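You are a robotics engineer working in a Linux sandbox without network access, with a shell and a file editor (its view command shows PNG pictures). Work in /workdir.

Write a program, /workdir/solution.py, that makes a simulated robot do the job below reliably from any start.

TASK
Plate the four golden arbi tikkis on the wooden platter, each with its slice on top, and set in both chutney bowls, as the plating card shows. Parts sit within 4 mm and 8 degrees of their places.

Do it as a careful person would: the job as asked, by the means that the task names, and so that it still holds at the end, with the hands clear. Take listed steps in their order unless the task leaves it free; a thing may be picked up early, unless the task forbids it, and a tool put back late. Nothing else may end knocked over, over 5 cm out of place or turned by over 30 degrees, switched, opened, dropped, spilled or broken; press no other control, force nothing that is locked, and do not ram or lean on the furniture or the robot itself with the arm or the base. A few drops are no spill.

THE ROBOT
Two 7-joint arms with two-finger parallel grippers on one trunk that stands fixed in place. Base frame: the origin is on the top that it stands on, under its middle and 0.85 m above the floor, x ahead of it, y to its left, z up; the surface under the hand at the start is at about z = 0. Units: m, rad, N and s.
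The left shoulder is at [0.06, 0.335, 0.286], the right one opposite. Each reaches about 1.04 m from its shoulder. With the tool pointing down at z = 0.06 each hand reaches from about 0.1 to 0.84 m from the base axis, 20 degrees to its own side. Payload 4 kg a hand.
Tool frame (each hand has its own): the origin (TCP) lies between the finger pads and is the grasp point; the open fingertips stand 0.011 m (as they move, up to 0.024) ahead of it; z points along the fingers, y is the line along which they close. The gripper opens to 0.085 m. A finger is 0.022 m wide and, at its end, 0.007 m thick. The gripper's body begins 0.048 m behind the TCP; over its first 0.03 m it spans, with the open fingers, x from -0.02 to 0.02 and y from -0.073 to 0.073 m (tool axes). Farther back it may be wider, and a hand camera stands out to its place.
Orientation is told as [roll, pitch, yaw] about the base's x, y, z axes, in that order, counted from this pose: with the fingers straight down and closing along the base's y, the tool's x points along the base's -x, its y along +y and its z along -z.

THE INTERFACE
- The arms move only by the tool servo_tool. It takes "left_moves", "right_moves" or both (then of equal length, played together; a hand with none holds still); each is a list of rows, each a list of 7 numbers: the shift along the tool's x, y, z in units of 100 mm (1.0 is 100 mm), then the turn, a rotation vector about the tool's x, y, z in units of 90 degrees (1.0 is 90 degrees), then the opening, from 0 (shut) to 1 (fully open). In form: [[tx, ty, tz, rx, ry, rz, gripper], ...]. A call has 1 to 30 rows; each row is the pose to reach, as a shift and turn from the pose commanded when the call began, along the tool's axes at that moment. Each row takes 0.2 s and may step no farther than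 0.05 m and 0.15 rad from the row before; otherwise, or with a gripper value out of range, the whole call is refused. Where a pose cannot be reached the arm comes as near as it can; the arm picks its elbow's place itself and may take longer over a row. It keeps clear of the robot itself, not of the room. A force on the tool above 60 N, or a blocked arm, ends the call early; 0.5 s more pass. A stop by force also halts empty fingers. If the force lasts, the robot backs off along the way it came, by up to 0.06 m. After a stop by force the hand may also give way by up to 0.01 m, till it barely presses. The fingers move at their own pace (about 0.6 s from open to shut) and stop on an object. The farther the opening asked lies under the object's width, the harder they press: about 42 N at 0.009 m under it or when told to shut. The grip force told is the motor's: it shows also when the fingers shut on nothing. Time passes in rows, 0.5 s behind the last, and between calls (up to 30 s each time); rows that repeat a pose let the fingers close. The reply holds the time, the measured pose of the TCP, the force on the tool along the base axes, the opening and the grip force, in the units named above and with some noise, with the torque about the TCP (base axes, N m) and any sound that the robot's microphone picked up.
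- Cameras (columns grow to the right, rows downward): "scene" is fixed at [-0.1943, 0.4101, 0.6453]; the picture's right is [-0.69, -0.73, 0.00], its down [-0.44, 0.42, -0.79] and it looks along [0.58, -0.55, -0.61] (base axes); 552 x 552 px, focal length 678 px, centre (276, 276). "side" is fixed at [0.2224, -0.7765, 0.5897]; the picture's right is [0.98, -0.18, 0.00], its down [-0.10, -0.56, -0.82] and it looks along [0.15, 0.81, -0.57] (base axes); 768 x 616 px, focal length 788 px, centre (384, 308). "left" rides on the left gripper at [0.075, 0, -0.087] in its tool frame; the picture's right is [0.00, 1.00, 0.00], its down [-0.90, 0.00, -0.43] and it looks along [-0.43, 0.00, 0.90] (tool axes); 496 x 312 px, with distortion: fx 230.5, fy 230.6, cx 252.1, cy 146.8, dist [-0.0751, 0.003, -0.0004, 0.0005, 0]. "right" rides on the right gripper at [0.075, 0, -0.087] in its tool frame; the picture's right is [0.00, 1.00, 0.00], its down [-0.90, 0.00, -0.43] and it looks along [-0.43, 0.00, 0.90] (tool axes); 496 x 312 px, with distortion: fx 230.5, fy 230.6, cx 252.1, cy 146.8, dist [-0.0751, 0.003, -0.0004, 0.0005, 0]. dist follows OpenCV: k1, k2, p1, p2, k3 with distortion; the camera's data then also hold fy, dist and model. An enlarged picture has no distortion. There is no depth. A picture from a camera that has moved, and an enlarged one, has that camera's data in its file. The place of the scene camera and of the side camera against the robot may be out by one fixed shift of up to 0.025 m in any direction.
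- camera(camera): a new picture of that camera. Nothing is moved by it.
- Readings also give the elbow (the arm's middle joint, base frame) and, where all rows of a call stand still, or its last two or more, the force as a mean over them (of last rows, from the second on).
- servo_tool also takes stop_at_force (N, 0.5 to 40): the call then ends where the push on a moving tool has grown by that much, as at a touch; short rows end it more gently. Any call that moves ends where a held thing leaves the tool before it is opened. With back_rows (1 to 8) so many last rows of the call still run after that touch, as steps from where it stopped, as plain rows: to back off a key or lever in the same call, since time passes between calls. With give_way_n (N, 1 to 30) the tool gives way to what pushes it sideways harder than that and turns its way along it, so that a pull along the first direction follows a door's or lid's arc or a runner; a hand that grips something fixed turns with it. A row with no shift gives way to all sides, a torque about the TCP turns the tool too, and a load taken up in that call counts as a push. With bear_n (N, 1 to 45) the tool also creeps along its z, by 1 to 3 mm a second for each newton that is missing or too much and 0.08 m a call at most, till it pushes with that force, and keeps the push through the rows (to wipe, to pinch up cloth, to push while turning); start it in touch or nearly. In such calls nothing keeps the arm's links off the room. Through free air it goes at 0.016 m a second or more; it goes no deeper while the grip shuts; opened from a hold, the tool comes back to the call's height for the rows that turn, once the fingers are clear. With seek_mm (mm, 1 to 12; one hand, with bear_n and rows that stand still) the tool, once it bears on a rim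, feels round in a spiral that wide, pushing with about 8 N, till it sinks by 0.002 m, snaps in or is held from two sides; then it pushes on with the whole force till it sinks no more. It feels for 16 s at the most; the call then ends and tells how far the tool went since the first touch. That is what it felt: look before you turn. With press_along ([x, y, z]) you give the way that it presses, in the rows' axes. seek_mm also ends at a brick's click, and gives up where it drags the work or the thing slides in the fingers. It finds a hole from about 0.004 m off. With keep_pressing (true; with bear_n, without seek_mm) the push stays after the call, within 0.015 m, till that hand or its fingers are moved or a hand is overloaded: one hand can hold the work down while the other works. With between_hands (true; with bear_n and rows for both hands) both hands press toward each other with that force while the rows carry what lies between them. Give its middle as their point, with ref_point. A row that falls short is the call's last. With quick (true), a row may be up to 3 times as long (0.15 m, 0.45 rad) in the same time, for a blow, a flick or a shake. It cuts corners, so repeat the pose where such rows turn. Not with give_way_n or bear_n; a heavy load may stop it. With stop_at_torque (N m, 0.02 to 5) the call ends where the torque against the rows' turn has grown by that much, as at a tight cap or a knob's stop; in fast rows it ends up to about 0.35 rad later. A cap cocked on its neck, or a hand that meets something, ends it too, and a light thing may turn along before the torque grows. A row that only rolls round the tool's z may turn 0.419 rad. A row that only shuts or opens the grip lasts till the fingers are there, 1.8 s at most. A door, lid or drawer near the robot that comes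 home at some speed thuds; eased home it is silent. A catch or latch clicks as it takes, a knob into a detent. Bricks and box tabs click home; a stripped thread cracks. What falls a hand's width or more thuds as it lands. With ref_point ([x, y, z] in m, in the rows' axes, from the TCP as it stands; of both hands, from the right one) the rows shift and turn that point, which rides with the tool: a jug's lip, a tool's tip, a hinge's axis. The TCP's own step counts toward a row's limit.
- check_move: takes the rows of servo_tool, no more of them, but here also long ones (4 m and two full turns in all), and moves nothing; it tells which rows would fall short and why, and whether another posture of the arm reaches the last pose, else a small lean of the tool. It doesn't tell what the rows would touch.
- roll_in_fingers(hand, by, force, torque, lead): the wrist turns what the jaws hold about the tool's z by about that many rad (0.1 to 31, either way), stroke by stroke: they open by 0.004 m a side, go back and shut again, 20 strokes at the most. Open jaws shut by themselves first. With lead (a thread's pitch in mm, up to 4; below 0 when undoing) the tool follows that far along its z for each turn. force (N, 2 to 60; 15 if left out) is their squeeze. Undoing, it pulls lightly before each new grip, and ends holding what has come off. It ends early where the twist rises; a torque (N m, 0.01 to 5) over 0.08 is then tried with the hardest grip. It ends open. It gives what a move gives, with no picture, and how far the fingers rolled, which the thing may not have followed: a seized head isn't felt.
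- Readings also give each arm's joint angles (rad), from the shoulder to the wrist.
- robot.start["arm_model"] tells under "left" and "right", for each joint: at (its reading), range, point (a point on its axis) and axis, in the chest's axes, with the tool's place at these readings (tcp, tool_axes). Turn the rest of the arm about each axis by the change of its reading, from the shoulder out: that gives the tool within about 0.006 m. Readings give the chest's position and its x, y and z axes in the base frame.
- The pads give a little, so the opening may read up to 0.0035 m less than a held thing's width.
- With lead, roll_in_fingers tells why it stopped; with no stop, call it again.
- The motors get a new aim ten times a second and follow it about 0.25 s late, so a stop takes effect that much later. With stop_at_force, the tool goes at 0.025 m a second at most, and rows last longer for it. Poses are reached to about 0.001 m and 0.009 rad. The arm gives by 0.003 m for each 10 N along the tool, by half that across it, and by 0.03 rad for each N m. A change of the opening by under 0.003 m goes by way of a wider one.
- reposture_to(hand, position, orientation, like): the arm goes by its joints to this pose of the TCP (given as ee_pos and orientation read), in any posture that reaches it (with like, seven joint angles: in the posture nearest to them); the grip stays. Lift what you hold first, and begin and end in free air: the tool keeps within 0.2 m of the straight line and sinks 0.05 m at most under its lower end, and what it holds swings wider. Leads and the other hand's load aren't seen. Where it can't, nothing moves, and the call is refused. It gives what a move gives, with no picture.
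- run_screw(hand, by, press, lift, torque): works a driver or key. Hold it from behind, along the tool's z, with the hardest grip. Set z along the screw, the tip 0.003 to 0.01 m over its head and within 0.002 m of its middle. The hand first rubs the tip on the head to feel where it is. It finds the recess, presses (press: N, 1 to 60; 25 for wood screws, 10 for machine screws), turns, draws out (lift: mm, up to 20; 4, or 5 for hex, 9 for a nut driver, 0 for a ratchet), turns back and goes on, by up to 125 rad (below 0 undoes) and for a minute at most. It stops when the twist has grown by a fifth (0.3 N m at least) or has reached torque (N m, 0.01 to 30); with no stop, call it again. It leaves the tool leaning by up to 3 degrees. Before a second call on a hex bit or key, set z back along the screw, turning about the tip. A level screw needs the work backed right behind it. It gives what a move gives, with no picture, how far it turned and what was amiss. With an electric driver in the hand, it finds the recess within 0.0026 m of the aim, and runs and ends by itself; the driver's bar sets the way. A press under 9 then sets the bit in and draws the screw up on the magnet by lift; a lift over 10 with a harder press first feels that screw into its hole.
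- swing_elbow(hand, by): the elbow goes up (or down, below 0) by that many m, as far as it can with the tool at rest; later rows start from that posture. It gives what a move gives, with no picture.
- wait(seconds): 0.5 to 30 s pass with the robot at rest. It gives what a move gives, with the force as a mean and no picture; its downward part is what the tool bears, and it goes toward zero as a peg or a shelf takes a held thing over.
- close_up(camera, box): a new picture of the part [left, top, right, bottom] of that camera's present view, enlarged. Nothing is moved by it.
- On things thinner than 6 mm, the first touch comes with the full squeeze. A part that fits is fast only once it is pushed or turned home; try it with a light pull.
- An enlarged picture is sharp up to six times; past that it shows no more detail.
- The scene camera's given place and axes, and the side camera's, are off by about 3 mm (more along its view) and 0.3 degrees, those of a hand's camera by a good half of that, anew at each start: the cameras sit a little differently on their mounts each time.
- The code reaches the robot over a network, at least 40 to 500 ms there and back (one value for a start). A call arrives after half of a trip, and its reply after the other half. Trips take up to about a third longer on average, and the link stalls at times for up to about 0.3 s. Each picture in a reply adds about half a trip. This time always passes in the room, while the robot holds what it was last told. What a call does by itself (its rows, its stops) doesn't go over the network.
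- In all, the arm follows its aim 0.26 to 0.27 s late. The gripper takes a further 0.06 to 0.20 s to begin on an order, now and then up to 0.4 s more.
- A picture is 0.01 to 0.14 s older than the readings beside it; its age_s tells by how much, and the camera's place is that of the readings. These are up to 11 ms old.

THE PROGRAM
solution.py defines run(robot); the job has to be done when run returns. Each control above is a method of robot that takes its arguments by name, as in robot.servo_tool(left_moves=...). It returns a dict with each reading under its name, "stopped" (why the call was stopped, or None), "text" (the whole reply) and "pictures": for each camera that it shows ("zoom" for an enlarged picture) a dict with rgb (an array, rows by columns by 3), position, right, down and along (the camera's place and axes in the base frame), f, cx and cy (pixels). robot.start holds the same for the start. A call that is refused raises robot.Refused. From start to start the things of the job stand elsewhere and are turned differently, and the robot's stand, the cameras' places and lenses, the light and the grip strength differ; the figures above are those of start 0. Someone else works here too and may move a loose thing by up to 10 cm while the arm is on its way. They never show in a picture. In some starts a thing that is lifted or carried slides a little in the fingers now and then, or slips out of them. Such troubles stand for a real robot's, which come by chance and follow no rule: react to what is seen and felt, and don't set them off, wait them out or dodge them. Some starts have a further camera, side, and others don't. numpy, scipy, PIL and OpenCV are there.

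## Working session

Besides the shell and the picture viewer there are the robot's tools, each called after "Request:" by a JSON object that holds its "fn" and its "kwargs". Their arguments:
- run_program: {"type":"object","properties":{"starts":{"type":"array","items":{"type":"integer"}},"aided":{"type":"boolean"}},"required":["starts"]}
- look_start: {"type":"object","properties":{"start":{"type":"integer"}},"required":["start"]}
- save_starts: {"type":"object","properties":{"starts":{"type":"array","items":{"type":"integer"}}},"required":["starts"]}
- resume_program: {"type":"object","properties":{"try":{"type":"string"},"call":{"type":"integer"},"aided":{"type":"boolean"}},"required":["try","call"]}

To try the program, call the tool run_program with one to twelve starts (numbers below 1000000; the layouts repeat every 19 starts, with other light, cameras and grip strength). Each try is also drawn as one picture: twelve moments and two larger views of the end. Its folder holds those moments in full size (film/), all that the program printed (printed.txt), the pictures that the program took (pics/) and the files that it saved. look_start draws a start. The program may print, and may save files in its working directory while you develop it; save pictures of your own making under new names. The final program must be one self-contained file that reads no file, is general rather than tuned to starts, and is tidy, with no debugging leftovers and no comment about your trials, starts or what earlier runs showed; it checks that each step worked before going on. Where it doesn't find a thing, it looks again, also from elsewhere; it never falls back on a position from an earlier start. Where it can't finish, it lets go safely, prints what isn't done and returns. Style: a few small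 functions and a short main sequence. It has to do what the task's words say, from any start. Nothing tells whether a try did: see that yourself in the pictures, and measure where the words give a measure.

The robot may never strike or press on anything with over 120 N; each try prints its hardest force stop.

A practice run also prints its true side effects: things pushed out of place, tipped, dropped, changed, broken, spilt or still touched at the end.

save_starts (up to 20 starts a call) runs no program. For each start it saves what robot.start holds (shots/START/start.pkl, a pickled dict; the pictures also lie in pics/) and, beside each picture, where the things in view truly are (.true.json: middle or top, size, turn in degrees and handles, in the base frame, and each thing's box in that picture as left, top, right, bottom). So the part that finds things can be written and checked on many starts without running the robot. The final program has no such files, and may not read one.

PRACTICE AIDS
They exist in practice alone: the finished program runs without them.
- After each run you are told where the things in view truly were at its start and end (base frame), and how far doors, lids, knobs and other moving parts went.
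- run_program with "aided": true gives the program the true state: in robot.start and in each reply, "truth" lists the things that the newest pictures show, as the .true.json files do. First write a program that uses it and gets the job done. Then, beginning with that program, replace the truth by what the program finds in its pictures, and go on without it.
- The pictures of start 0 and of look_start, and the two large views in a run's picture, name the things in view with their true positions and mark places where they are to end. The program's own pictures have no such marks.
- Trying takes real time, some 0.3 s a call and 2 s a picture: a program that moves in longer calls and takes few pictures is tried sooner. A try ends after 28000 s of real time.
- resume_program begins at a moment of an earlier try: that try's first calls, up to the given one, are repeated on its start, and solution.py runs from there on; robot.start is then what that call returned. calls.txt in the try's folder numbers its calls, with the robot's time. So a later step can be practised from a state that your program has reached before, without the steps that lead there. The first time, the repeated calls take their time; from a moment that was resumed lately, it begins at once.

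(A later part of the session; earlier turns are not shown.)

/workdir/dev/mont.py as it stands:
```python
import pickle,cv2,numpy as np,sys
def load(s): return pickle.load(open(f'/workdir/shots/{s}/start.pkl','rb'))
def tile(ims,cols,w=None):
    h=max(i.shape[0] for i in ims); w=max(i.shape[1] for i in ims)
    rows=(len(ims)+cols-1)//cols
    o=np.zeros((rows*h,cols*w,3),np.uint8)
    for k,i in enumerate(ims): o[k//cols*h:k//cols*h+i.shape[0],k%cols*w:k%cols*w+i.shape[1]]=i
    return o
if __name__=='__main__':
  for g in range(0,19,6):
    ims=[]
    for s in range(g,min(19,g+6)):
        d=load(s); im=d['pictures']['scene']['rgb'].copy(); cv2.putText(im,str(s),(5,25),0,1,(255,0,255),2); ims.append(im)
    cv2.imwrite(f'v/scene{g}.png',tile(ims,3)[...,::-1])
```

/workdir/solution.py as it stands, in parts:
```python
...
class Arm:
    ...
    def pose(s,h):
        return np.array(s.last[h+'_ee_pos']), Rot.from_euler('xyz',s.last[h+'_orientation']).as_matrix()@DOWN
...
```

View /workdir/v/a.png

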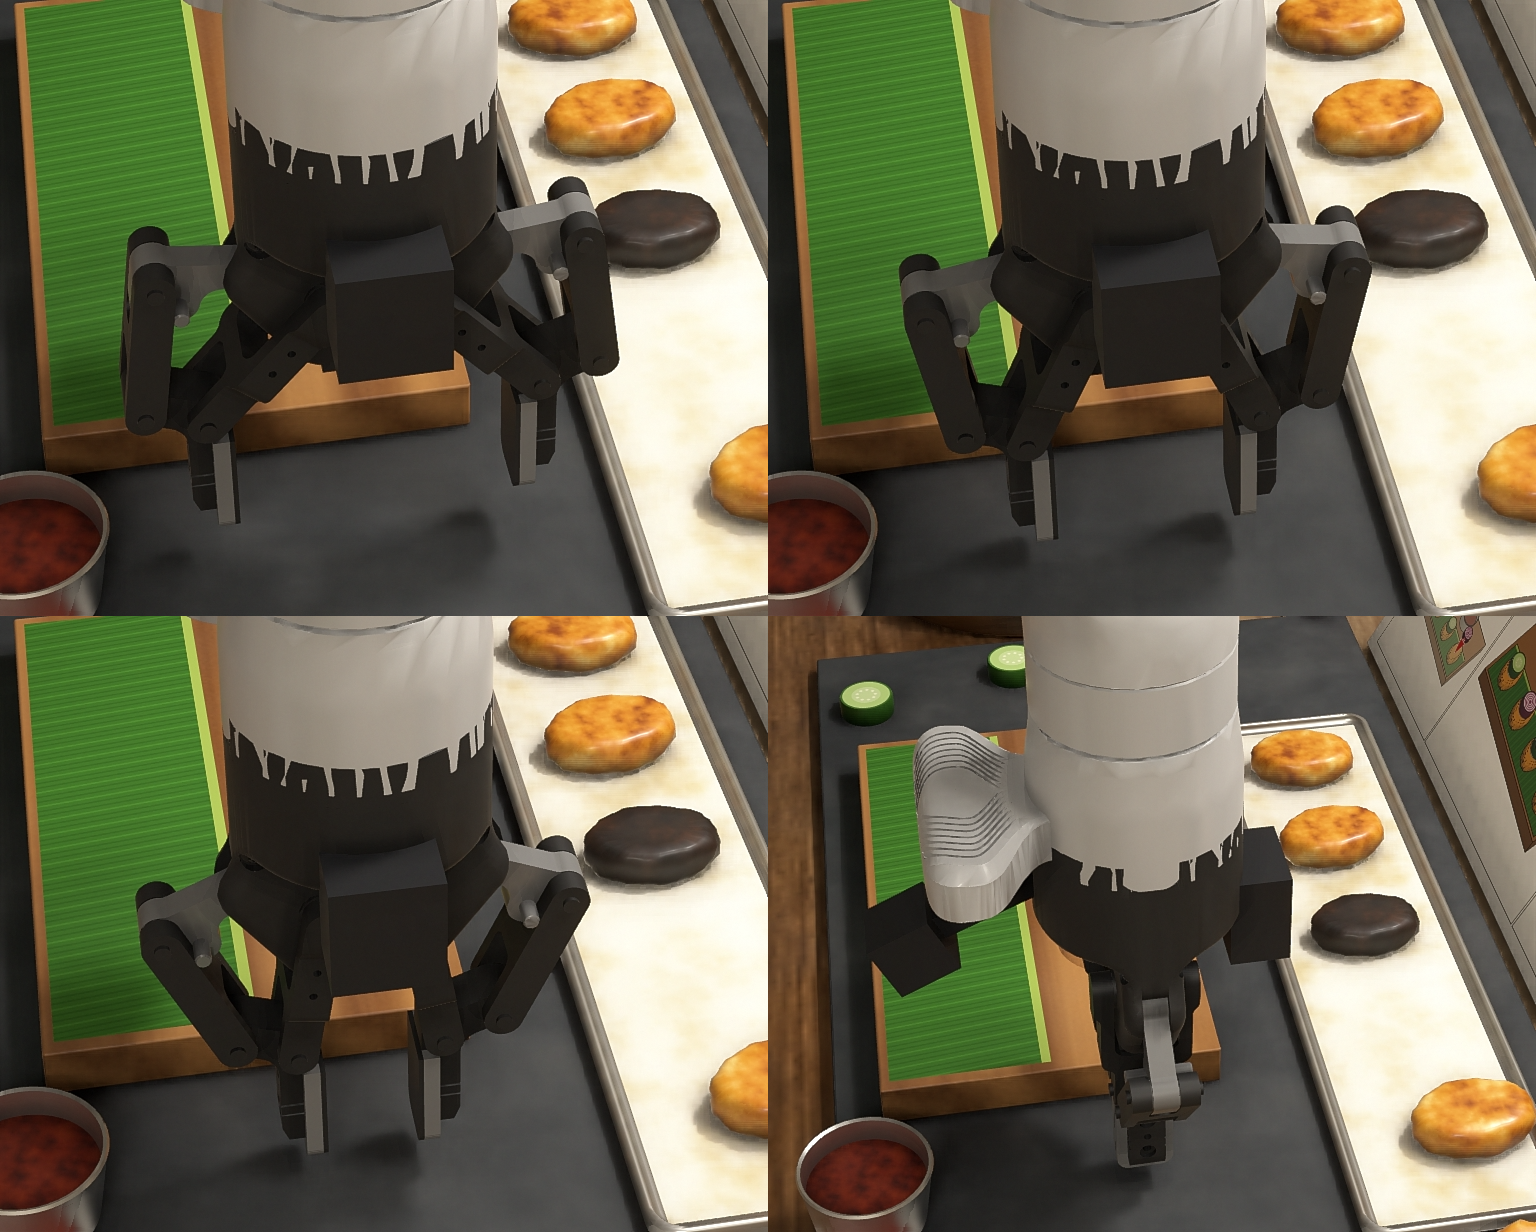

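```bash
cd /workdir; cat > dev/mot0.py <<'E'
import numpy as np, cv2, pickle
from scipy.spatial.transform import Rotation as Rot
DOWN = np.diag([-1.0, 1.0, -1.0]); UP=np.array([0,0,1.0])
def rotv(v): return Rot.from_rotvec(v).as_matrix()
def axes(pose): return rotv([pose[4],pose[5],0])@rotv([0,0,pose[3]])@DOWN
def wrap(a,period=2*np.pi): return (a+period/2)%period-period/2
def project(pic,X):
    d=np.asarray(X,float)-pic['position']; z=d@pic['along']; x=d@pic['right']/z; y=d@pic['down']/z
    if 'dist' in pic:
        k1,k2,p1,p2,k3=pic['dist']; r=x*x+y*y; g=1+r*(k1+r*(k2+r*k3))
        x,y=x*g+2*p1*x*y+p2*(r+2*x*x), y*g+p1*(r+2*y*y)+2*p2*x*y
    return np.stack([pic['cx']+pic['f']*x,pic['cy']+pic.get('fy',pic['f'])*y],-1)
class Hand:
    def __init__(s,robot,name):
        s.robot=robot; s.name=name; s.side=1 if name=='left' else -1
        s.opening=0.085; s.pose=np.zeros(6); s.read(robot.start)
        pic=robot.start['pictures'][name]; s.lens={k:v for k,v in pic.items() if k!='rgb'}
        s.mount=(s.R.T@(pic['position']-s.pose[:3]), s.R.T@np.stack([pic['right'],pic['down'],pic['along']],1))
    def read(s,r):
        s.reply=r; s.R=Rot.from_euler('xyz',r[s.name+'_orientation']).as_matrix()@DOWN
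        n=-s.R[:,2]; ax=np.cross(UP,n); t=ax/np.sinc(np.arccos(min(1,n[2]))/np.pi)
        M=rotv(-t)@s.R@DOWN; yaw=np.arctan2(M[1,0],M[0,0])
        s.pose=np.array([*r[s.name+'_ee_pos'],s.pose[3]+wrap(yaw-s.pose[3]),t[0],t[1]])
    def rows(s,poses):
        return [[float(v) for v in (*(s.R.T@(p[:3]-s.pose[:3])*10),*(Rot.from_matrix(s.R.T@axes(p)).as_rotvec()/(np.pi/2)),s.opening/0.085)] for p in poses]
    def path(s,way,step=0.04,turn=0.13):
        out=[]; a=s.pose
        for b in way:
            b=np.array(b,float); n=max(1,int(np.ceil(max(np.linalg.norm(b[:3]-a[:3])/step,np.linalg.norm(b[3:]-a[3:])/turn))))
            out+=[a+(b-a)*k/n for k in range(1,n+1)]; a=b
        return out
    def go(s,*way,step=0.04,**kw):
        P=s.path(way,step); P.append(P[-1])
        for i in range(0,len(P),22):
            chunk=P[i:i+22]; end=chunk[-1]
            r=s.robot.servo_tool(**{s.name+'_moves':s.rows(chunk)},**kw)
            s.pose[3]=end[3]; s.read(r)
            if r['stopped']: print('stopped',r['stopped']); return False
            if np.linalg.norm(s.pose[:3]-end[:3])>0.005: print('short',s.name,s.pose.round(3),end.round(3),r['text'].split('\n')[-1]); return False
        return True
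    def check(s,*way):
        r=s.robot.check_move(**{s.name+'_moves':s.rows(s.path(way,0.3,1.0))}); return r['text']
    def cam(s):
        A=s.R@s.mount[1]; return dict(s.lens,position=s.pose[:3]+s.R@s.mount[0],right=A[:,0],down=A[:,1],along=A[:,2])
    def tag(s,r,key):
        p=dict(r['pictures'][key]); s.read(r); p.update(hand=s.name,tcp=s.pose[:3].copy(),R=s.R.copy(),truth=r.get('truth'),joints=r[s.name+'_joint angles']); return p
    def picture(s): return s.tag(s.robot.camera(camera=s.name),s.name)
    def zoombox(s,box): return s.tag(s.robot.close_up(camera=s.name,box=[float(b) for b in box]),'zoom')
    def zoom(s,c,r):
        uv=project(s.cam(),np.array(c)+r*np.array([[1,0,0],[-1,0,0],[0,1,0],[0,-1,0]]))
        lo=np.clip(uv.min(0),0,[480,296]); hi=np.clip(uv.max(0),lo+16,[496,312])
        return s.zoombox([*lo,*hi])
E
cat dev/mot0.py > solution.py; cat >> solution.py <<'E'
def save(name,p):
    p=dict(p); p['png']=cv2.imencode('.png',p.pop('rgb'))[1]; return (name,p)
def run(robot):
    H={n:Hand(robot,n) for n in('left','right')}; out=[]
    park=lambda h:[0.28,0.56*h.side,0.33,h.side*1.2,0,0]
    for h in H.values():
        p=h.pose.copy(); p[2]=max(p[2],0.33); p[0]=min(p[0],0.42); h.go(p,park(h))
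    things={}
    for h in H.values():
        for x in(0.33,0.46):
            h.go([x,0.17*h.side,0.28,0,0,0.44 if x<0.4 else 0.25])
            out.append(save('survey',h.picture()))
            tr=out[-1][1]['truth']; tr=tr['things'] if isinstance(tr,dict) else tr
            for t in tr: things[(t['name'],tuple(t['centre']))]=t
            out.append(save('survey2',h.zoombox([0,0,270,170]))); out.append(save('survey2',h.zoombox([226,0,496,170])))
        h.go([0.4,0.2*h.side,0.33,0,0,0],park(h))
    tr=robot.start['truth']; tr=tr['things'] if isinstance(tr,dict) else tr
    for t in tr: things[(t['name'],tuple(t['centre']))]=t
    parts=[t for t in things.values() if t['name'] in('golden tikki','cucumber slice','onion slice','mint chutney bowl','tamarind chutney bowl')]
    pl=[t for t in things.values() if t['name']=='wooden platter'][0]
    print(len(parts),'parts')
    def far(t): return 'left' if t['centre'][1]<pl['centre'][1] else 'right'
    for h in H.values():
        c=np.array(pl['centre'])+[0,0,0.009]
        h.go([0.35,0.2*h.side,0.3,0,0,0])
        for yaw,hh,pitch in((0,0.12,0),(1.57,0.2,0.3),(3.14,0.12,0)):
            yaw*=h.side; d=np.array([np.cos(yaw),np.sin(yaw),0]); t=np.cross(UP,d)*pitch
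            h.go([*(c+UP*hh+d*(0.06 if pitch else 0.0)),yaw,t[0],t[1]])
            out.append(save('platter',h.zoom(c,0.13)))
        h.go([0.3,c[1],0.2,0,0,0])
        for k,t in enumerate(parts):
            if far(t)!=h.name: continue
            c=np.array(t['centre']); yaw=0 if c[0]>0.25 else -h.side*0.9
            d=np.array([np.cos(yaw),np.sin(yaw),0]); l=np.cross(UP,d)
            print(t['name'],c,h.name,h.check([*c[:2],0.13,yaw,0,0],[*c[:2],0.035,yaw,0,0]))
            for a,b in((0.035,-0.06),(0.035,0.06),(-0.005,0)):
                h.go([*((c+a*d+b*l)[:2]),0.13,yaw,0,0])
                p=h.zoom(c,0.048); p['part']=t; out.append(save('look',p))
        h.go([0.35,0,0.3,0,0,0],park(h))
    pickle.dump(dict(pics=out,things=list(things.values())),open('out.pkl','wb'))
E
```

```text
(no output)
```

Request:
{"fn": "run_program", "kwargs": {"starts": [0,2], "aided": true}}

```text
start 0: the program crashed; ended at 10 s after 4 calls; force stops 0; side effects: none; picture: runs/005_start0/film.png
truly, at the start (base frame, m): wooden platter middle [0.27, -0.065, 0.019], turned -90.0 degrees; golden tikki middle [0.42, 0.017, 0.022], turned -6.0 degrees; golden tikki middle [0.42, -0.049, 0.022], turned 7.0 degrees; golden tikki middle [0.434, -0.241, 0.022], turned 2.0 degrees; golden tikki middle [0.427, -0.318, 0.014], turned 44.0 degrees; cucumber slice middle [0.206, 0.116, 0.016], turned -117.0 degrees; onion slice middle [0.466, 0.181, 0.013], turned 167.0 degrees; cucumber slice middle [0.286, 0.139, 0.016], turned -170.0 degrees; onion slice middle [0.346, 0.101, 0.016], turned -112.0 degrees; mint chutney bowl middle [0.26, -0.332, 0.015], turned 179.0 degrees; tamarind chutney bowl middle [0.193, -0.241, 0.025], turned 157.0 degrees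; curled dried red chilli middle [0.443, -0.364, 0.007], turned -90.0 degrees; small black clay pot middle [0.51, -0.423, 0.042], turned -122.0 degrees; smallest raw taro slice middle [0.536, -0.348, 0.004], turned -90.0 degrees; raw taro slice middle [0.576, -0.342, 0.007], turned -91.0 degrees; plating card middle [0.583, -0.065, 0.133], turned -90.0 degrees
truly, at the end (base frame, m): wooden platter middle [0.27, -0.065, 0.019], turned -90.0 degrees; golden tikki middle [0.42, 0.017, 0.022], turned -6.0 degrees; golden tikki middle [0.42, -0.049, 0.022], turned 7.0 degrees; golden tikki middle [0.434, -0.241, 0.022], turned 2.0 degrees; golden tikki middle [0.427, -0.318, 0.014], turned 44.0 degrees; cucumber slice middle [0.206, 0.116, 0.016], turned -117.0 degrees; onion slice middle [0.466, 0.181, 0.013], turned 167.0 degrees; cucumber slice middle [0.286, 0.139, 0.016], turned -170.0 degrees; onion slice middle [0.346, 0.101, 0.016], turned -112.0 degrees; mint chutney bowl middle [0.26, -0.332, 0.015], turned 179.0 degrees; tamarind chutney bowl middle [0.193, -0.241, 0.025], turned 157.0 degrees; red chilli powder cup middle [0.29, 0.233, 0.018], turned -90.0 degrees; coriander powder cup middle [0.357, 0.246, 0.018], turned -90.0 degrees; wooden tikki presser middle [0.28, -0.585, 0.058], turned -90.0 degrees; round steel masala box middle [0.311, 0.293, 0.017], turned -90.0 degrees; dry mango powder cup middle [0.356, 0.32, 0.018], turned -90.0 degrees
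truly, parts that move: hob's lower key slides from 0 (shut) to 2 (open) mm: -0 at the start, -0 to -0 on the way, -0 at the end; hob's higher key slides from 0 (shut) to 2 (open) mm: -0 at the start, -0 to -0 on the way, -0 at the end; hob's power key slides from 0 (shut) to 2 (open) mm: -0 at the start, -0 to -0 on the way, -0 at the end
Traceback (most recent call last):
  File "solution.py", line 64, in run
    out.append(save('survey',h.picture()))
                             ~~~~~~~~~^^
  File "solution.py", line 47, in picture
    def picture(s): return s.tag(s.robot.camera(camera=s.name),s.name)
                           ~~~~~^^^^^^^^^^^^^^^^^^^^^^^^^^^^^^^^^^^^^^
  File "solution.py", line 46, in tag
    p=dict(r['pictures'][key]); s.read(r); p.update(hand=s.name,tcp=s.pose[:3].copy(),R=s.R.copy(),truth=r.get('truth'),joints=r[s.name+'_joint angles']); return p
                                ~~~~~~^^^
  File "solution.py", line 20, in read
    s.reply=r; s.R=Rot.from_euler('xyz',r[s.name+'_orientation']).as_matrix()@DOWN
                                        ~^^^^^^^^^^^^^^^^^^^^^^^
KeyError: 'left_orientation'

start 2: the program crashed; ended at 11 s after 4 calls; force stops 0; side effects: none; picture: runs/005_start2/film.png
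truly, at the start (base frame, m): wooden platter middle [0.22, 0.085, 0.019], turned -90.0 degrees; golden tikki middle [0.377, -0.094, 0.022], turned 37.0 degrees; golden tikki middle [0.37, 0.101, 0.022], turned 7.0 degrees; golden tikki middle [0.37, -0.031, 0.022], turned 3.0 degrees; golden tikki middle [0.368, -0.189, 0.008], turned -100.0 degrees; cucumber slice middle [0.141, 0.27, 0.016], turned 28.0 degrees; onion slice middle [0.304, 0.296, 0.016], turned -166.0 degrees; cucumber slice middle [0.215, 0.253, 0.016], turned -14.0 degrees; onion slice middle [0.4, 0.256, 0.016], turned 71.0 degrees; mint chutney bowl middle [0.27, -0.105, 0.025], turned -90.0 degrees; tamarind chutney bowl middle [0.142, -0.084, 0.025], turned -173.0 degrees; burnt tikki middle [0.37, 0.035, 0.022], turned -2.0 degrees; plating card middle [0.533, 0.085, 0.133], turned -90.0 degrees; draining tray middle [0.37, 0.035, 0.014], turned -90.0 degrees; slate board middle [0.28, 0.085, 0.005], turned -90.0 degrees; coriander powder cup middle [0.307, 0.396, 0.018], turned -90.0 degrees
truly, at the end (base frame, m): wooden platter middle [0.22, 0.085, 0.019], turned -90.0 degrees; golden tikki middle [0.377, -0.094, 0.022], turned 37.0 degrees; golden tikki middle [0.37, 0.101, 0.022], turned 7.0 degrees; golden tikki middle [0.37, -0.031, 0.022], turned 3.0 degrees; golden tikki middle [0.368, -0.189, 0.008], turned -100.0 degrees; cucumber slice middle [0.141, 0.27, 0.016], turned 28.0 degrees; onion slice middle [0.304, 0.296, 0.016], turned -166.0 degrees; cucumber slice middle [0.215, 0.253, 0.016], turned -14.0 degrees; onion slice middle [0.4, 0.256, 0.016], turned 71.0 degrees; mint chutney bowl middle [0.27, -0.105, 0.025], turned -90.0 degrees; tamarind chutney bowl middle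 [0.142, -0.084, 0.025], turned -173.0 degrees; boiled round knobbed arbi middle [0.275, -0.616, 0.054]; plating card middle [0.533, 0.085, 0.133], turned -90.0 degrees; boiled oval cream arbi middle [0.304, -0.574, 0.04]; slate board middle [0.28, 0.085, 0.005], turned -90.0 degrees; leaf-shaped steel bowl middle [0.281, -0.61, 0.046], turned -90.0 degrees
truly, parts that move: hob's higher key slides from 0 (shut) to 2 (open) mm: -0 at the start, -0 to -0 on the way, -0 at the end; hob's lower key slides from 0 (shut) to 2 (open) mm: -0 at the start, -0 to -0 on the way, -0 at the end
Traceback (most recent call last):
  File "solution.py", line 64, in run
    out.append(save('survey',h.picture()))
                             ~~~~~~~~~^^
  File "solution.py", line 47, in picture
    def picture(s): return s.tag(s.robot.camera(camera=s.name),s.name)
                           ~~~~~^^^^^^^^^^^^^^^^^^^^^^^^^^^^^^^^^^^^^^
  File "solution.py", line 46, in tag
    p=dict(r['pictures'][key]); s.read(r); p.update(hand=s.name,tcp=s.pose[:3].copy(),R=s.R.copy(),truth=r.get('truth'),joints=r[s.name+'_joint angles']); return p
                                ~~~~~~^^^
  File "solution.py", line 20, in read
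    s.reply=r; s.R=Rot.from_euler('xyz',r[s.name+'_orientation']).as_matrix()@DOWN
                                        ~^^^^^^^^^^^^^^^^^^^^^^^
KeyError: 'left_orientation'
```

```bash
cd /workdir; sed -i "s/p=dict(r\['pictures'\]\[key\]); s.read(r); /p=dict(r['pictures'][key]); /; s/joints=r\[s.name/joints=s.reply[s.name/" solution.py dev/mot0.py; grep -n "def tag" -A1 solution.py
```

```text
45:    def tag(s,r,key):
46-        p=dict(r['pictures'][key]); p.update(hand=s.name,tcp=s.pose[:3].copy(),R=s.R.copy(),truth=r.get('truth'),joints=s.reply[s.name+'_joint angles']); return p
```

Request:
{"fn": "run_program", "kwargs": {"starts": [0,2], "aided": true}}

```text
start 0: the program ran to its end; ended at 125 s after 111 calls; force stops 0; side effects: none; picture: runs/006_start0/film.png
truly, at the start (base frame, m): wooden platter middle [0.27, -0.065, 0.019], turned -90.0 degrees; golden tikki middle [0.42, 0.017, 0.022], turned -6.0 degrees; golden tikki middle [0.42, -0.049, 0.022], turned 7.0 degrees; golden tikki middle [0.434, -0.241, 0.022], turned 2.0 degrees; golden tikki middle [0.427, -0.318, 0.014], turned 44.0 degrees; cucumber slice middle [0.206, 0.116, 0.016], turned -117.0 degrees; onion slice middle [0.466, 0.181, 0.013], turned 167.0 degrees; cucumber slice middle [0.286, 0.139, 0.016], turned -170.0 degrees; onion slice middle [0.346, 0.101, 0.016], turned -112.0 degrees; mint chutney bowl middle [0.26, -0.332, 0.015], turned 179.0 degrees; tamarind chutney bowl middle [0.193, -0.241, 0.025], turned 157.0 degrees; curled dried red chilli middle [0.443, -0.364, 0.007], turned -90.0 degrees; small black clay pot middle [0.51, -0.423, 0.042], turned -122.0 degrees; smallest raw taro slice middle [0.536, -0.348, 0.004], turned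 -90.0 degrees; raw taro slice middle [0.576, -0.342, 0.007], turned -91.0 degrees; plating card middle [0.583, -0.065, 0.133], turned -90.0 degrees
truly, at the end (base frame, m): wooden platter middle [0.27, -0.065, 0.019], turned -90.0 degrees; golden tikki middle [0.42, 0.017, 0.022], turned -6.0 degrees; golden tikki middle [0.42, -0.049, 0.022], turned 7.0 degrees; golden tikki middle [0.434, -0.241, 0.022], turned 2.0 degrees; golden tikki middle [0.427, -0.318, 0.014], turned 44.0 degrees; cucumber slice middle [0.206, 0.116, 0.016], turned -117.0 degrees; onion slice middle [0.466, 0.181, 0.013], turned 167.0 degrees; cucumber slice middle [0.286, 0.139, 0.016], turned -170.0 degrees; onion slice middle [0.346, 0.101, 0.016], turned -112.0 degrees; mint chutney bowl middle [0.26, -0.332, 0.015], turned 179.0 degrees; tamarind chutney bowl middle [0.193, -0.241, 0.025], turned 157.0 degrees; hob's lower key middle [0.4, 0.525, 0.058], slid to -0.0 (shut 0.0, open 0.002); wooden tikki presser middle [0.28, -0.585, 0.058], turned -90.0 degrees; hob's higher key middle [0.4, 0.475, 0.058], slid to -0.0 (shut 0.0, open 0.002); hob's power key middle [0.4, 0.675, 0.058], slid to -0.0 (shut 0.0, open 0.002); boiled oval cream arbi middle [0.354, -0.724, 0.04]
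truly, parts that move: hob's lower key slides from 0 (shut) to 2 (open) mm: -0 at the start, -0 to -0 on the way, -0 at the end; hob's higher key slides from 0 (shut) to 2 (open) mm: -0 at the start, -0 to -0 on the way, -0 at the end; hob's power key slides from 0 (shut) to 2 (open) mm: -0 at the start, -0 to -0 on the way, -0 at the end
10 parts
golden tikki [ 0.434 -0.241  0.022] left every row is in reach
short left [ 0.451 -0.273  0.136  0.004 -0.005 -0.   ] [ 0.469 -0.301  0.13   0.     0.     0.   ] chest axes: [[1.0, 0.0, 0.0], [0.0, 1.0, 0.0], [0.0, 0.0, 1.0]]
golden tikki [ 0.427 -0.318  0.014] left left hand would fall short: row 1, 2 (row 1: joint 4 at its end (1 is at the shoulder); short by 0.029 m and 0.0 rad; no clear posture reaches the last pose from here; it does with the tool turned by [-0.262, 0.0, 0.0] rad about the base axes)
short left [ 0.439 -0.282  0.128  0.     0.    -0.009] [ 0.462 -0.378  0.13   0.     0.     0.   ] chest axes: [[1.0, 0.0, 0.0], [0.0, 1.0, 0.0], [0.0, 0.0, 1.0]]
short left [ 0.449 -0.276  0.13   0.002 -0.003 -0.   ] [ 0.422 -0.318  0.13   0.     0.     0.   ] chest axes: [[1.0, 0.0, 0.0], [0.0, 1.0, 0.0], [0.0, 0.0, 1.0]]
mint chutney bowl [ 0.26  -0.332  0.015] left every row is in reach
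short left [ 0.4   -0.308  0.13  -0.004 -0.011 -0.005] [ 0.295 -0.392  0.13   0.     0.     0.   ] chest axes: [[1.0, 0.0, 0.0], [0.0, 1.0, 0.0], [0.0, 0.0, 1.0]]
tamarind chutney bowl [ 0.193 -0.241  0.025] left every row is in reach
short left [ 0.209 -0.32   0.129 -0.471  0.001 -0.003] [ 0.168 -0.306  0.13  -0.9    0.     0.   ] chest axes: [[1.0, 0.0, 0.0], [0.0, 1.0, 0.0], [0.0, 0.0, 1.0]]
golden tikki [0.42  0.017 0.022] right every row is in reach
golden tikki [ 0.42  -0.049  0.022] right every row is in reach
cucumber slice [0.206 0.116 0.016] right every row is in reach
onion slice [0.466 0.181 0.013] right every row is in reach
cucumber slice [0.286 0.139 0.016] right every row is in reach
onion slice [0.346 0.101 0.016] right every row is in reach

start 2: the program ran to its end; ended at 150 s after 112 calls; force stops 0; side effects: none; picture: runs/006_start2/film.png
truly, at the start (base frame, m): wooden platter middle [0.22, 0.085, 0.019], turned -90.0 degrees; golden tikki middle [0.377, -0.094, 0.022], turned 37.0 degrees; golden tikki middle [0.37, 0.101, 0.022], turned 7.0 degrees; golden tikki middle [0.37, -0.031, 0.022], turned 3.0 degrees; golden tikki middle [0.368, -0.189, 0.008], turned -100.0 degrees; cucumber slice middle [0.141, 0.27, 0.016], turned 28.0 degrees; onion slice middle [0.304, 0.296, 0.016], turned -166.0 degrees; cucumber slice middle [0.215, 0.253, 0.016], turned -14.0 degrees; onion slice middle [0.4, 0.256, 0.016], turned 71.0 degrees; mint chutney bowl middle [0.27, -0.105, 0.025], turned -90.0 degrees; tamarind chutney bowl middle [0.142, -0.084, 0.025], turned -173.0 degrees; burnt tikki middle [0.37, 0.035, 0.022], turned -2.0 degrees; plating card middle [0.533, 0.085, 0.133], turned -90.0 degrees; draining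 tray middle [0.37, 0.035, 0.014], turned -90.0 degrees; slate board middle [0.28, 0.085, 0.005], turned -90.0 degrees; coriander powder cup middle [0.307, 0.396, 0.018], turned -90.0 degrees
truly, at the end (base frame, m): wooden platter middle [0.22, 0.085, 0.019], turned -90.0 degrees; golden tikki middle [0.377, -0.094, 0.022], turned 37.0 degrees; golden tikki middle [0.37, 0.101, 0.022], turned 7.0 degrees; golden tikki middle [0.37, -0.031, 0.022], turned 3.0 degrees; golden tikki middle [0.368, -0.189, 0.008], turned -100.0 degrees; cucumber slice middle [0.141, 0.27, 0.016], turned 28.0 degrees; onion slice middle [0.304, 0.296, 0.016], turned -166.0 degrees; cucumber slice middle [0.215, 0.253, 0.016], turned -14.0 degrees; onion slice middle [0.4, 0.256, 0.016], turned 71.0 degrees; mint chutney bowl middle [0.27, -0.105, 0.025], turned -90.0 degrees; tamarind chutney bowl middle [0.142, -0.084, 0.025], turned -173.0 degrees; boiled round knobbed arbi middle [0.275, -0.616, 0.054]; boiled oval cream arbi middle [0.304, -0.574, 0.04]; hob's higher key middle [0.35, 0.625, 0.058], slid to -0.0 (shut 0.0, open 0.002); leaf-shaped steel bowl middle [0.281, -0.61, 0.046], turned -90.0 degrees; boiled stubby yellow arbi middle [0.246, -0.596, 0.036]
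truly, parts that move: hob's higher key slides from 0 (shut) to 2 (open) mm: -0 at the start, -0 to -0 on the way, -0 at the end; hob's lower key slides from 0 (shut) to 2 (open) mm: -0 at the start, -0 to -0 on the way, -0 at the end
10 parts
golden tikki [ 0.377 -0.094  0.022] left every row is in reach
golden tikki [ 0.37  -0.031  0.022] left every row is in reach
golden tikki [ 0.368 -0.189  0.008] left every row is in reach
short left [ 0.407 -0.132  0.133 -0.004 -0.003  0.   ] [ 0.403 -0.129  0.13   0.     0.     0.   ] chest axes: [[1.0, 0.0001, 0.0], [-0.0001, 1.0, 0.0], [0.0, 0.0, 1.0]]
mint chutney bowl [ 0.27  -0.105  0.025] left every row is in reach
tamarind chutney bowl [ 0.142 -0.084  0.025] left every row is in reach
golden tikki [0.37  0.101 0.022] right every row is in reach
cucumber slice [0.141 0.27  0.016] right right hand would fall short: row 1, 2 (row 1: the arm would meet the robot's body; short by 0.032 m and 0.105 rad; no clear posture reaches the last pose from here)
short right [ 0.183  0.282  0.131  0.901  0.001 -0.005] [0.116 0.335 0.13  0.9   0.    0.   ] chest axes: [[1.0, 0.0, 0.0], [0.0, 1.0, 0.0], [0.0, 0.0, 1.0]]
short right [ 0.182  0.282  0.131  0.901  0.003 -0.002] [0.138 0.266 0.13  0.9   0.    0.   ] chest axes: [[1.0, 0.0, 0.0], [0.0, 1.0, 0.0], [0.0, 0.0, 1.0]]
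onion slice [0.304 0.296 0.016] right every row is in reach
short right [ 0.337  0.335  0.128  0.004  0.003 -0.004] [0.339 0.356 0.13  0.    0.    0.   ] chest axes: [[1.0, 0.0, 0.0], [0.0, 1.0, 0.0], [0.0, 0.0, 1.0]]
cucumber slice [0.215 0.253 0.016] right every row is in reach
onion slice [0.4   0.256 0.016] right every row is in reach
short right [0.432 0.286 0.131 0.002 0.007 0.002] [0.435 0.316 0.13  0.    0.    0.   ] chest axes: [[1.0, 0.0, 0.0], [0.0, 1.0, 0.0], [0.0, 0.0, 1.0]]
```

```bash
cd /workdir; cat runs/006*/printed.txt
```

```text
10 parts
golden tikki [ 0.434 -0.241  0.022] left every row is in reach
short left [ 0.451 -0.273  0.136  0.004 -0.005 -0.   ] [ 0.469 -0.301  0.13   0.     0.     0.   ] chest axes: [[1.0, 0.0, 0.0], [0.0, 1.0, 0.0], [0.0, 0.0, 1.0]]
golden tikki [ 0.427 -0.318  0.014] left left hand would fall short: row 1, 2 (row 1: joint 4 at its end (1 is at the shoulder); short by 0.029 m and 0.0 rad; no clear posture reaches the last pose from here; it does with the tool turned by [-0.262, 0.0, 0.0] rad about the base axes)
short left [ 0.439 -0.282  0.128  0.     0.    -0.009] [ 0.462 -0.378  0.13   0.     0.     0.   ] chest axes: [[1.0, 0.0, 0.0], [0.0, 1.0, 0.0], [0.0, 0.0, 1.0]]
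short left [ 0.449 -0.276  0.13   0.002 -0.003 -0.   ] [ 0.422 -0.318  0.13   0.     0.     0.   ] chest axes: [[1.0, 0.0, 0.0], [0.0, 1.0, 0.0], [0.0, 0.0, 1.0]]
mint chutney bowl [ 0.26  -0.332  0.015] left every row is in reach
short left [ 0.4   -0.308  0.13  -0.004 -0.011 -0.005] [ 0.295 -0.392  0.13   0.     0.     0.   ] chest axes: [[1.0, 0.0, 0.0], [0.0, 1.0, 0.0], [0.0, 0.0, 1.0]]
tamarind chutney bowl [ 0.193 -0.241  0.025] left every row is in reach
short left [ 0.209 -0.32   0.129 -0.471  0.001 -0.003] [ 0.168 -0.306  0.13  -0.9    0.     0.   ] chest axes: [[1.0, 0.0, 0.0], [0.0, 1.0, 0.0], [0.0, 0.0, 1.0]]
golden tikki [0.42  0.017 0.022] right every row is in reach
golden tikki [ 0.42  -0.049  0.022] right every row is in reach
cucumber slice [0.206 0.116 0.016] right every row is in reach
onion slice [0.466 0.181 0.013] right every row is in reach
cucumber slice [0.286 0.139 0.016] right every row is in reach
onion slice [0.346 0.101 0.016] right every row is in reach
10 parts
golden tikki [ 0.377 -0.094  0.022] left every row is in reach
golden tikki [ 0.37  -0.031  0.022] left every row is in reach
golden tikki [ 0.368 -0.189  0.008] left every row is in reach
short left [ 0.407 -0.132  0.133 -0.004 -0.003  0.   ] [ 0.403 -0.129  0.13   0.     0.     0.   ] chest axes: [[1.0, 0.0001, 0.0], [-0.0001, 1.0, 0.0], [0.0, 0.0, 1.0]]
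mint chutney bowl [ 0.27  -0.105  0.025] left every row is in reach
tamarind chutney bowl [ 0.142 -0.084  0.025] left every row is in reach
golden tikki [0.37  0.101 0.022] right every row is in reach
cucumber slice [0.141 0.27  0.016] right right hand would fall short: row 1, 2 (row 1: the arm would meet the robot's body; short by 0.032 m and 0.105 rad; no clear posture reaches the last pose from here)
short right [ 0.183  0.282  0.131  0.901  0.001 -0.005] [0.116 0.335 0.13  0.9   0.    0.   ] chest axes: [[1.0, 0.0, 0.0], [0.0, 1.0, 0.0], [0.0, 0.0, 1.0]]
short right [ 0.182  0.282  0.131  0.901  0.003 -0.002] [0.138 0.266 0.13  0.9   0.    0.   ] chest axes: [[1.0, 0.0, 0.0], [0.0, 1.0, 0.0], [0.0, 0.0, 1.0]]
onion slice [0.304 0.296 0.016] right every row is in reach
short right [ 0.337  0.335  0.128  0.004  0.003 -0.004] [0.339 0.356 0.13  0.    0.    0.   ] chest axes: [[1.0, 0.0, 0.0], [0.0, 1.0, 0.0], [0.0, 0.0, 1.0]]
cucumber slice [0.215 0.253 0.016] right every row is in reach
onion slice [0.4   0.256 0.016] right every row is in reach
short right [0.432 0.286 0.131 0.002 0.007 0.002] [0.435 0.316 0.13  0.    0.    0.   ] chest axes: [[1.0, 0.0, 0.0], [0.0, 1.0, 0.0], [0.0, 0.0, 1.0]]
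```

```bash
cd /workdir; cat >> dev/mont.py <<'E'
def run_pics(d):
    o=pickle.load(open(f'/workdir/{d}/out.pkl','rb'))
    for n,p in o['pics']: p['rgb']=cv2.imdecode(p.pop('png'),1)
    return o
E
python3 - <<E
import sys; sys.path.insert(0,'dev')
from mont import *
o=run_pics('runs/006_start0')
P=[p['rgb'] for n,p in o['pics'] if n=='survey']+[p['rgb'] for n,p in o['pics'] if n=='survey2'][:2]+[p['rgb'] for n,p in o['pics'] if n=='platter']
cv2.imwrite('v/a.png',tile(P,3)[...,::-1])
P=[p['rgb'][:,90:406] for n,p in o['pics'] if n=='look']
cv2.imwrite('v/b.png',tile(P,6)[...,::-1])
E
```

```text
(no output)
```

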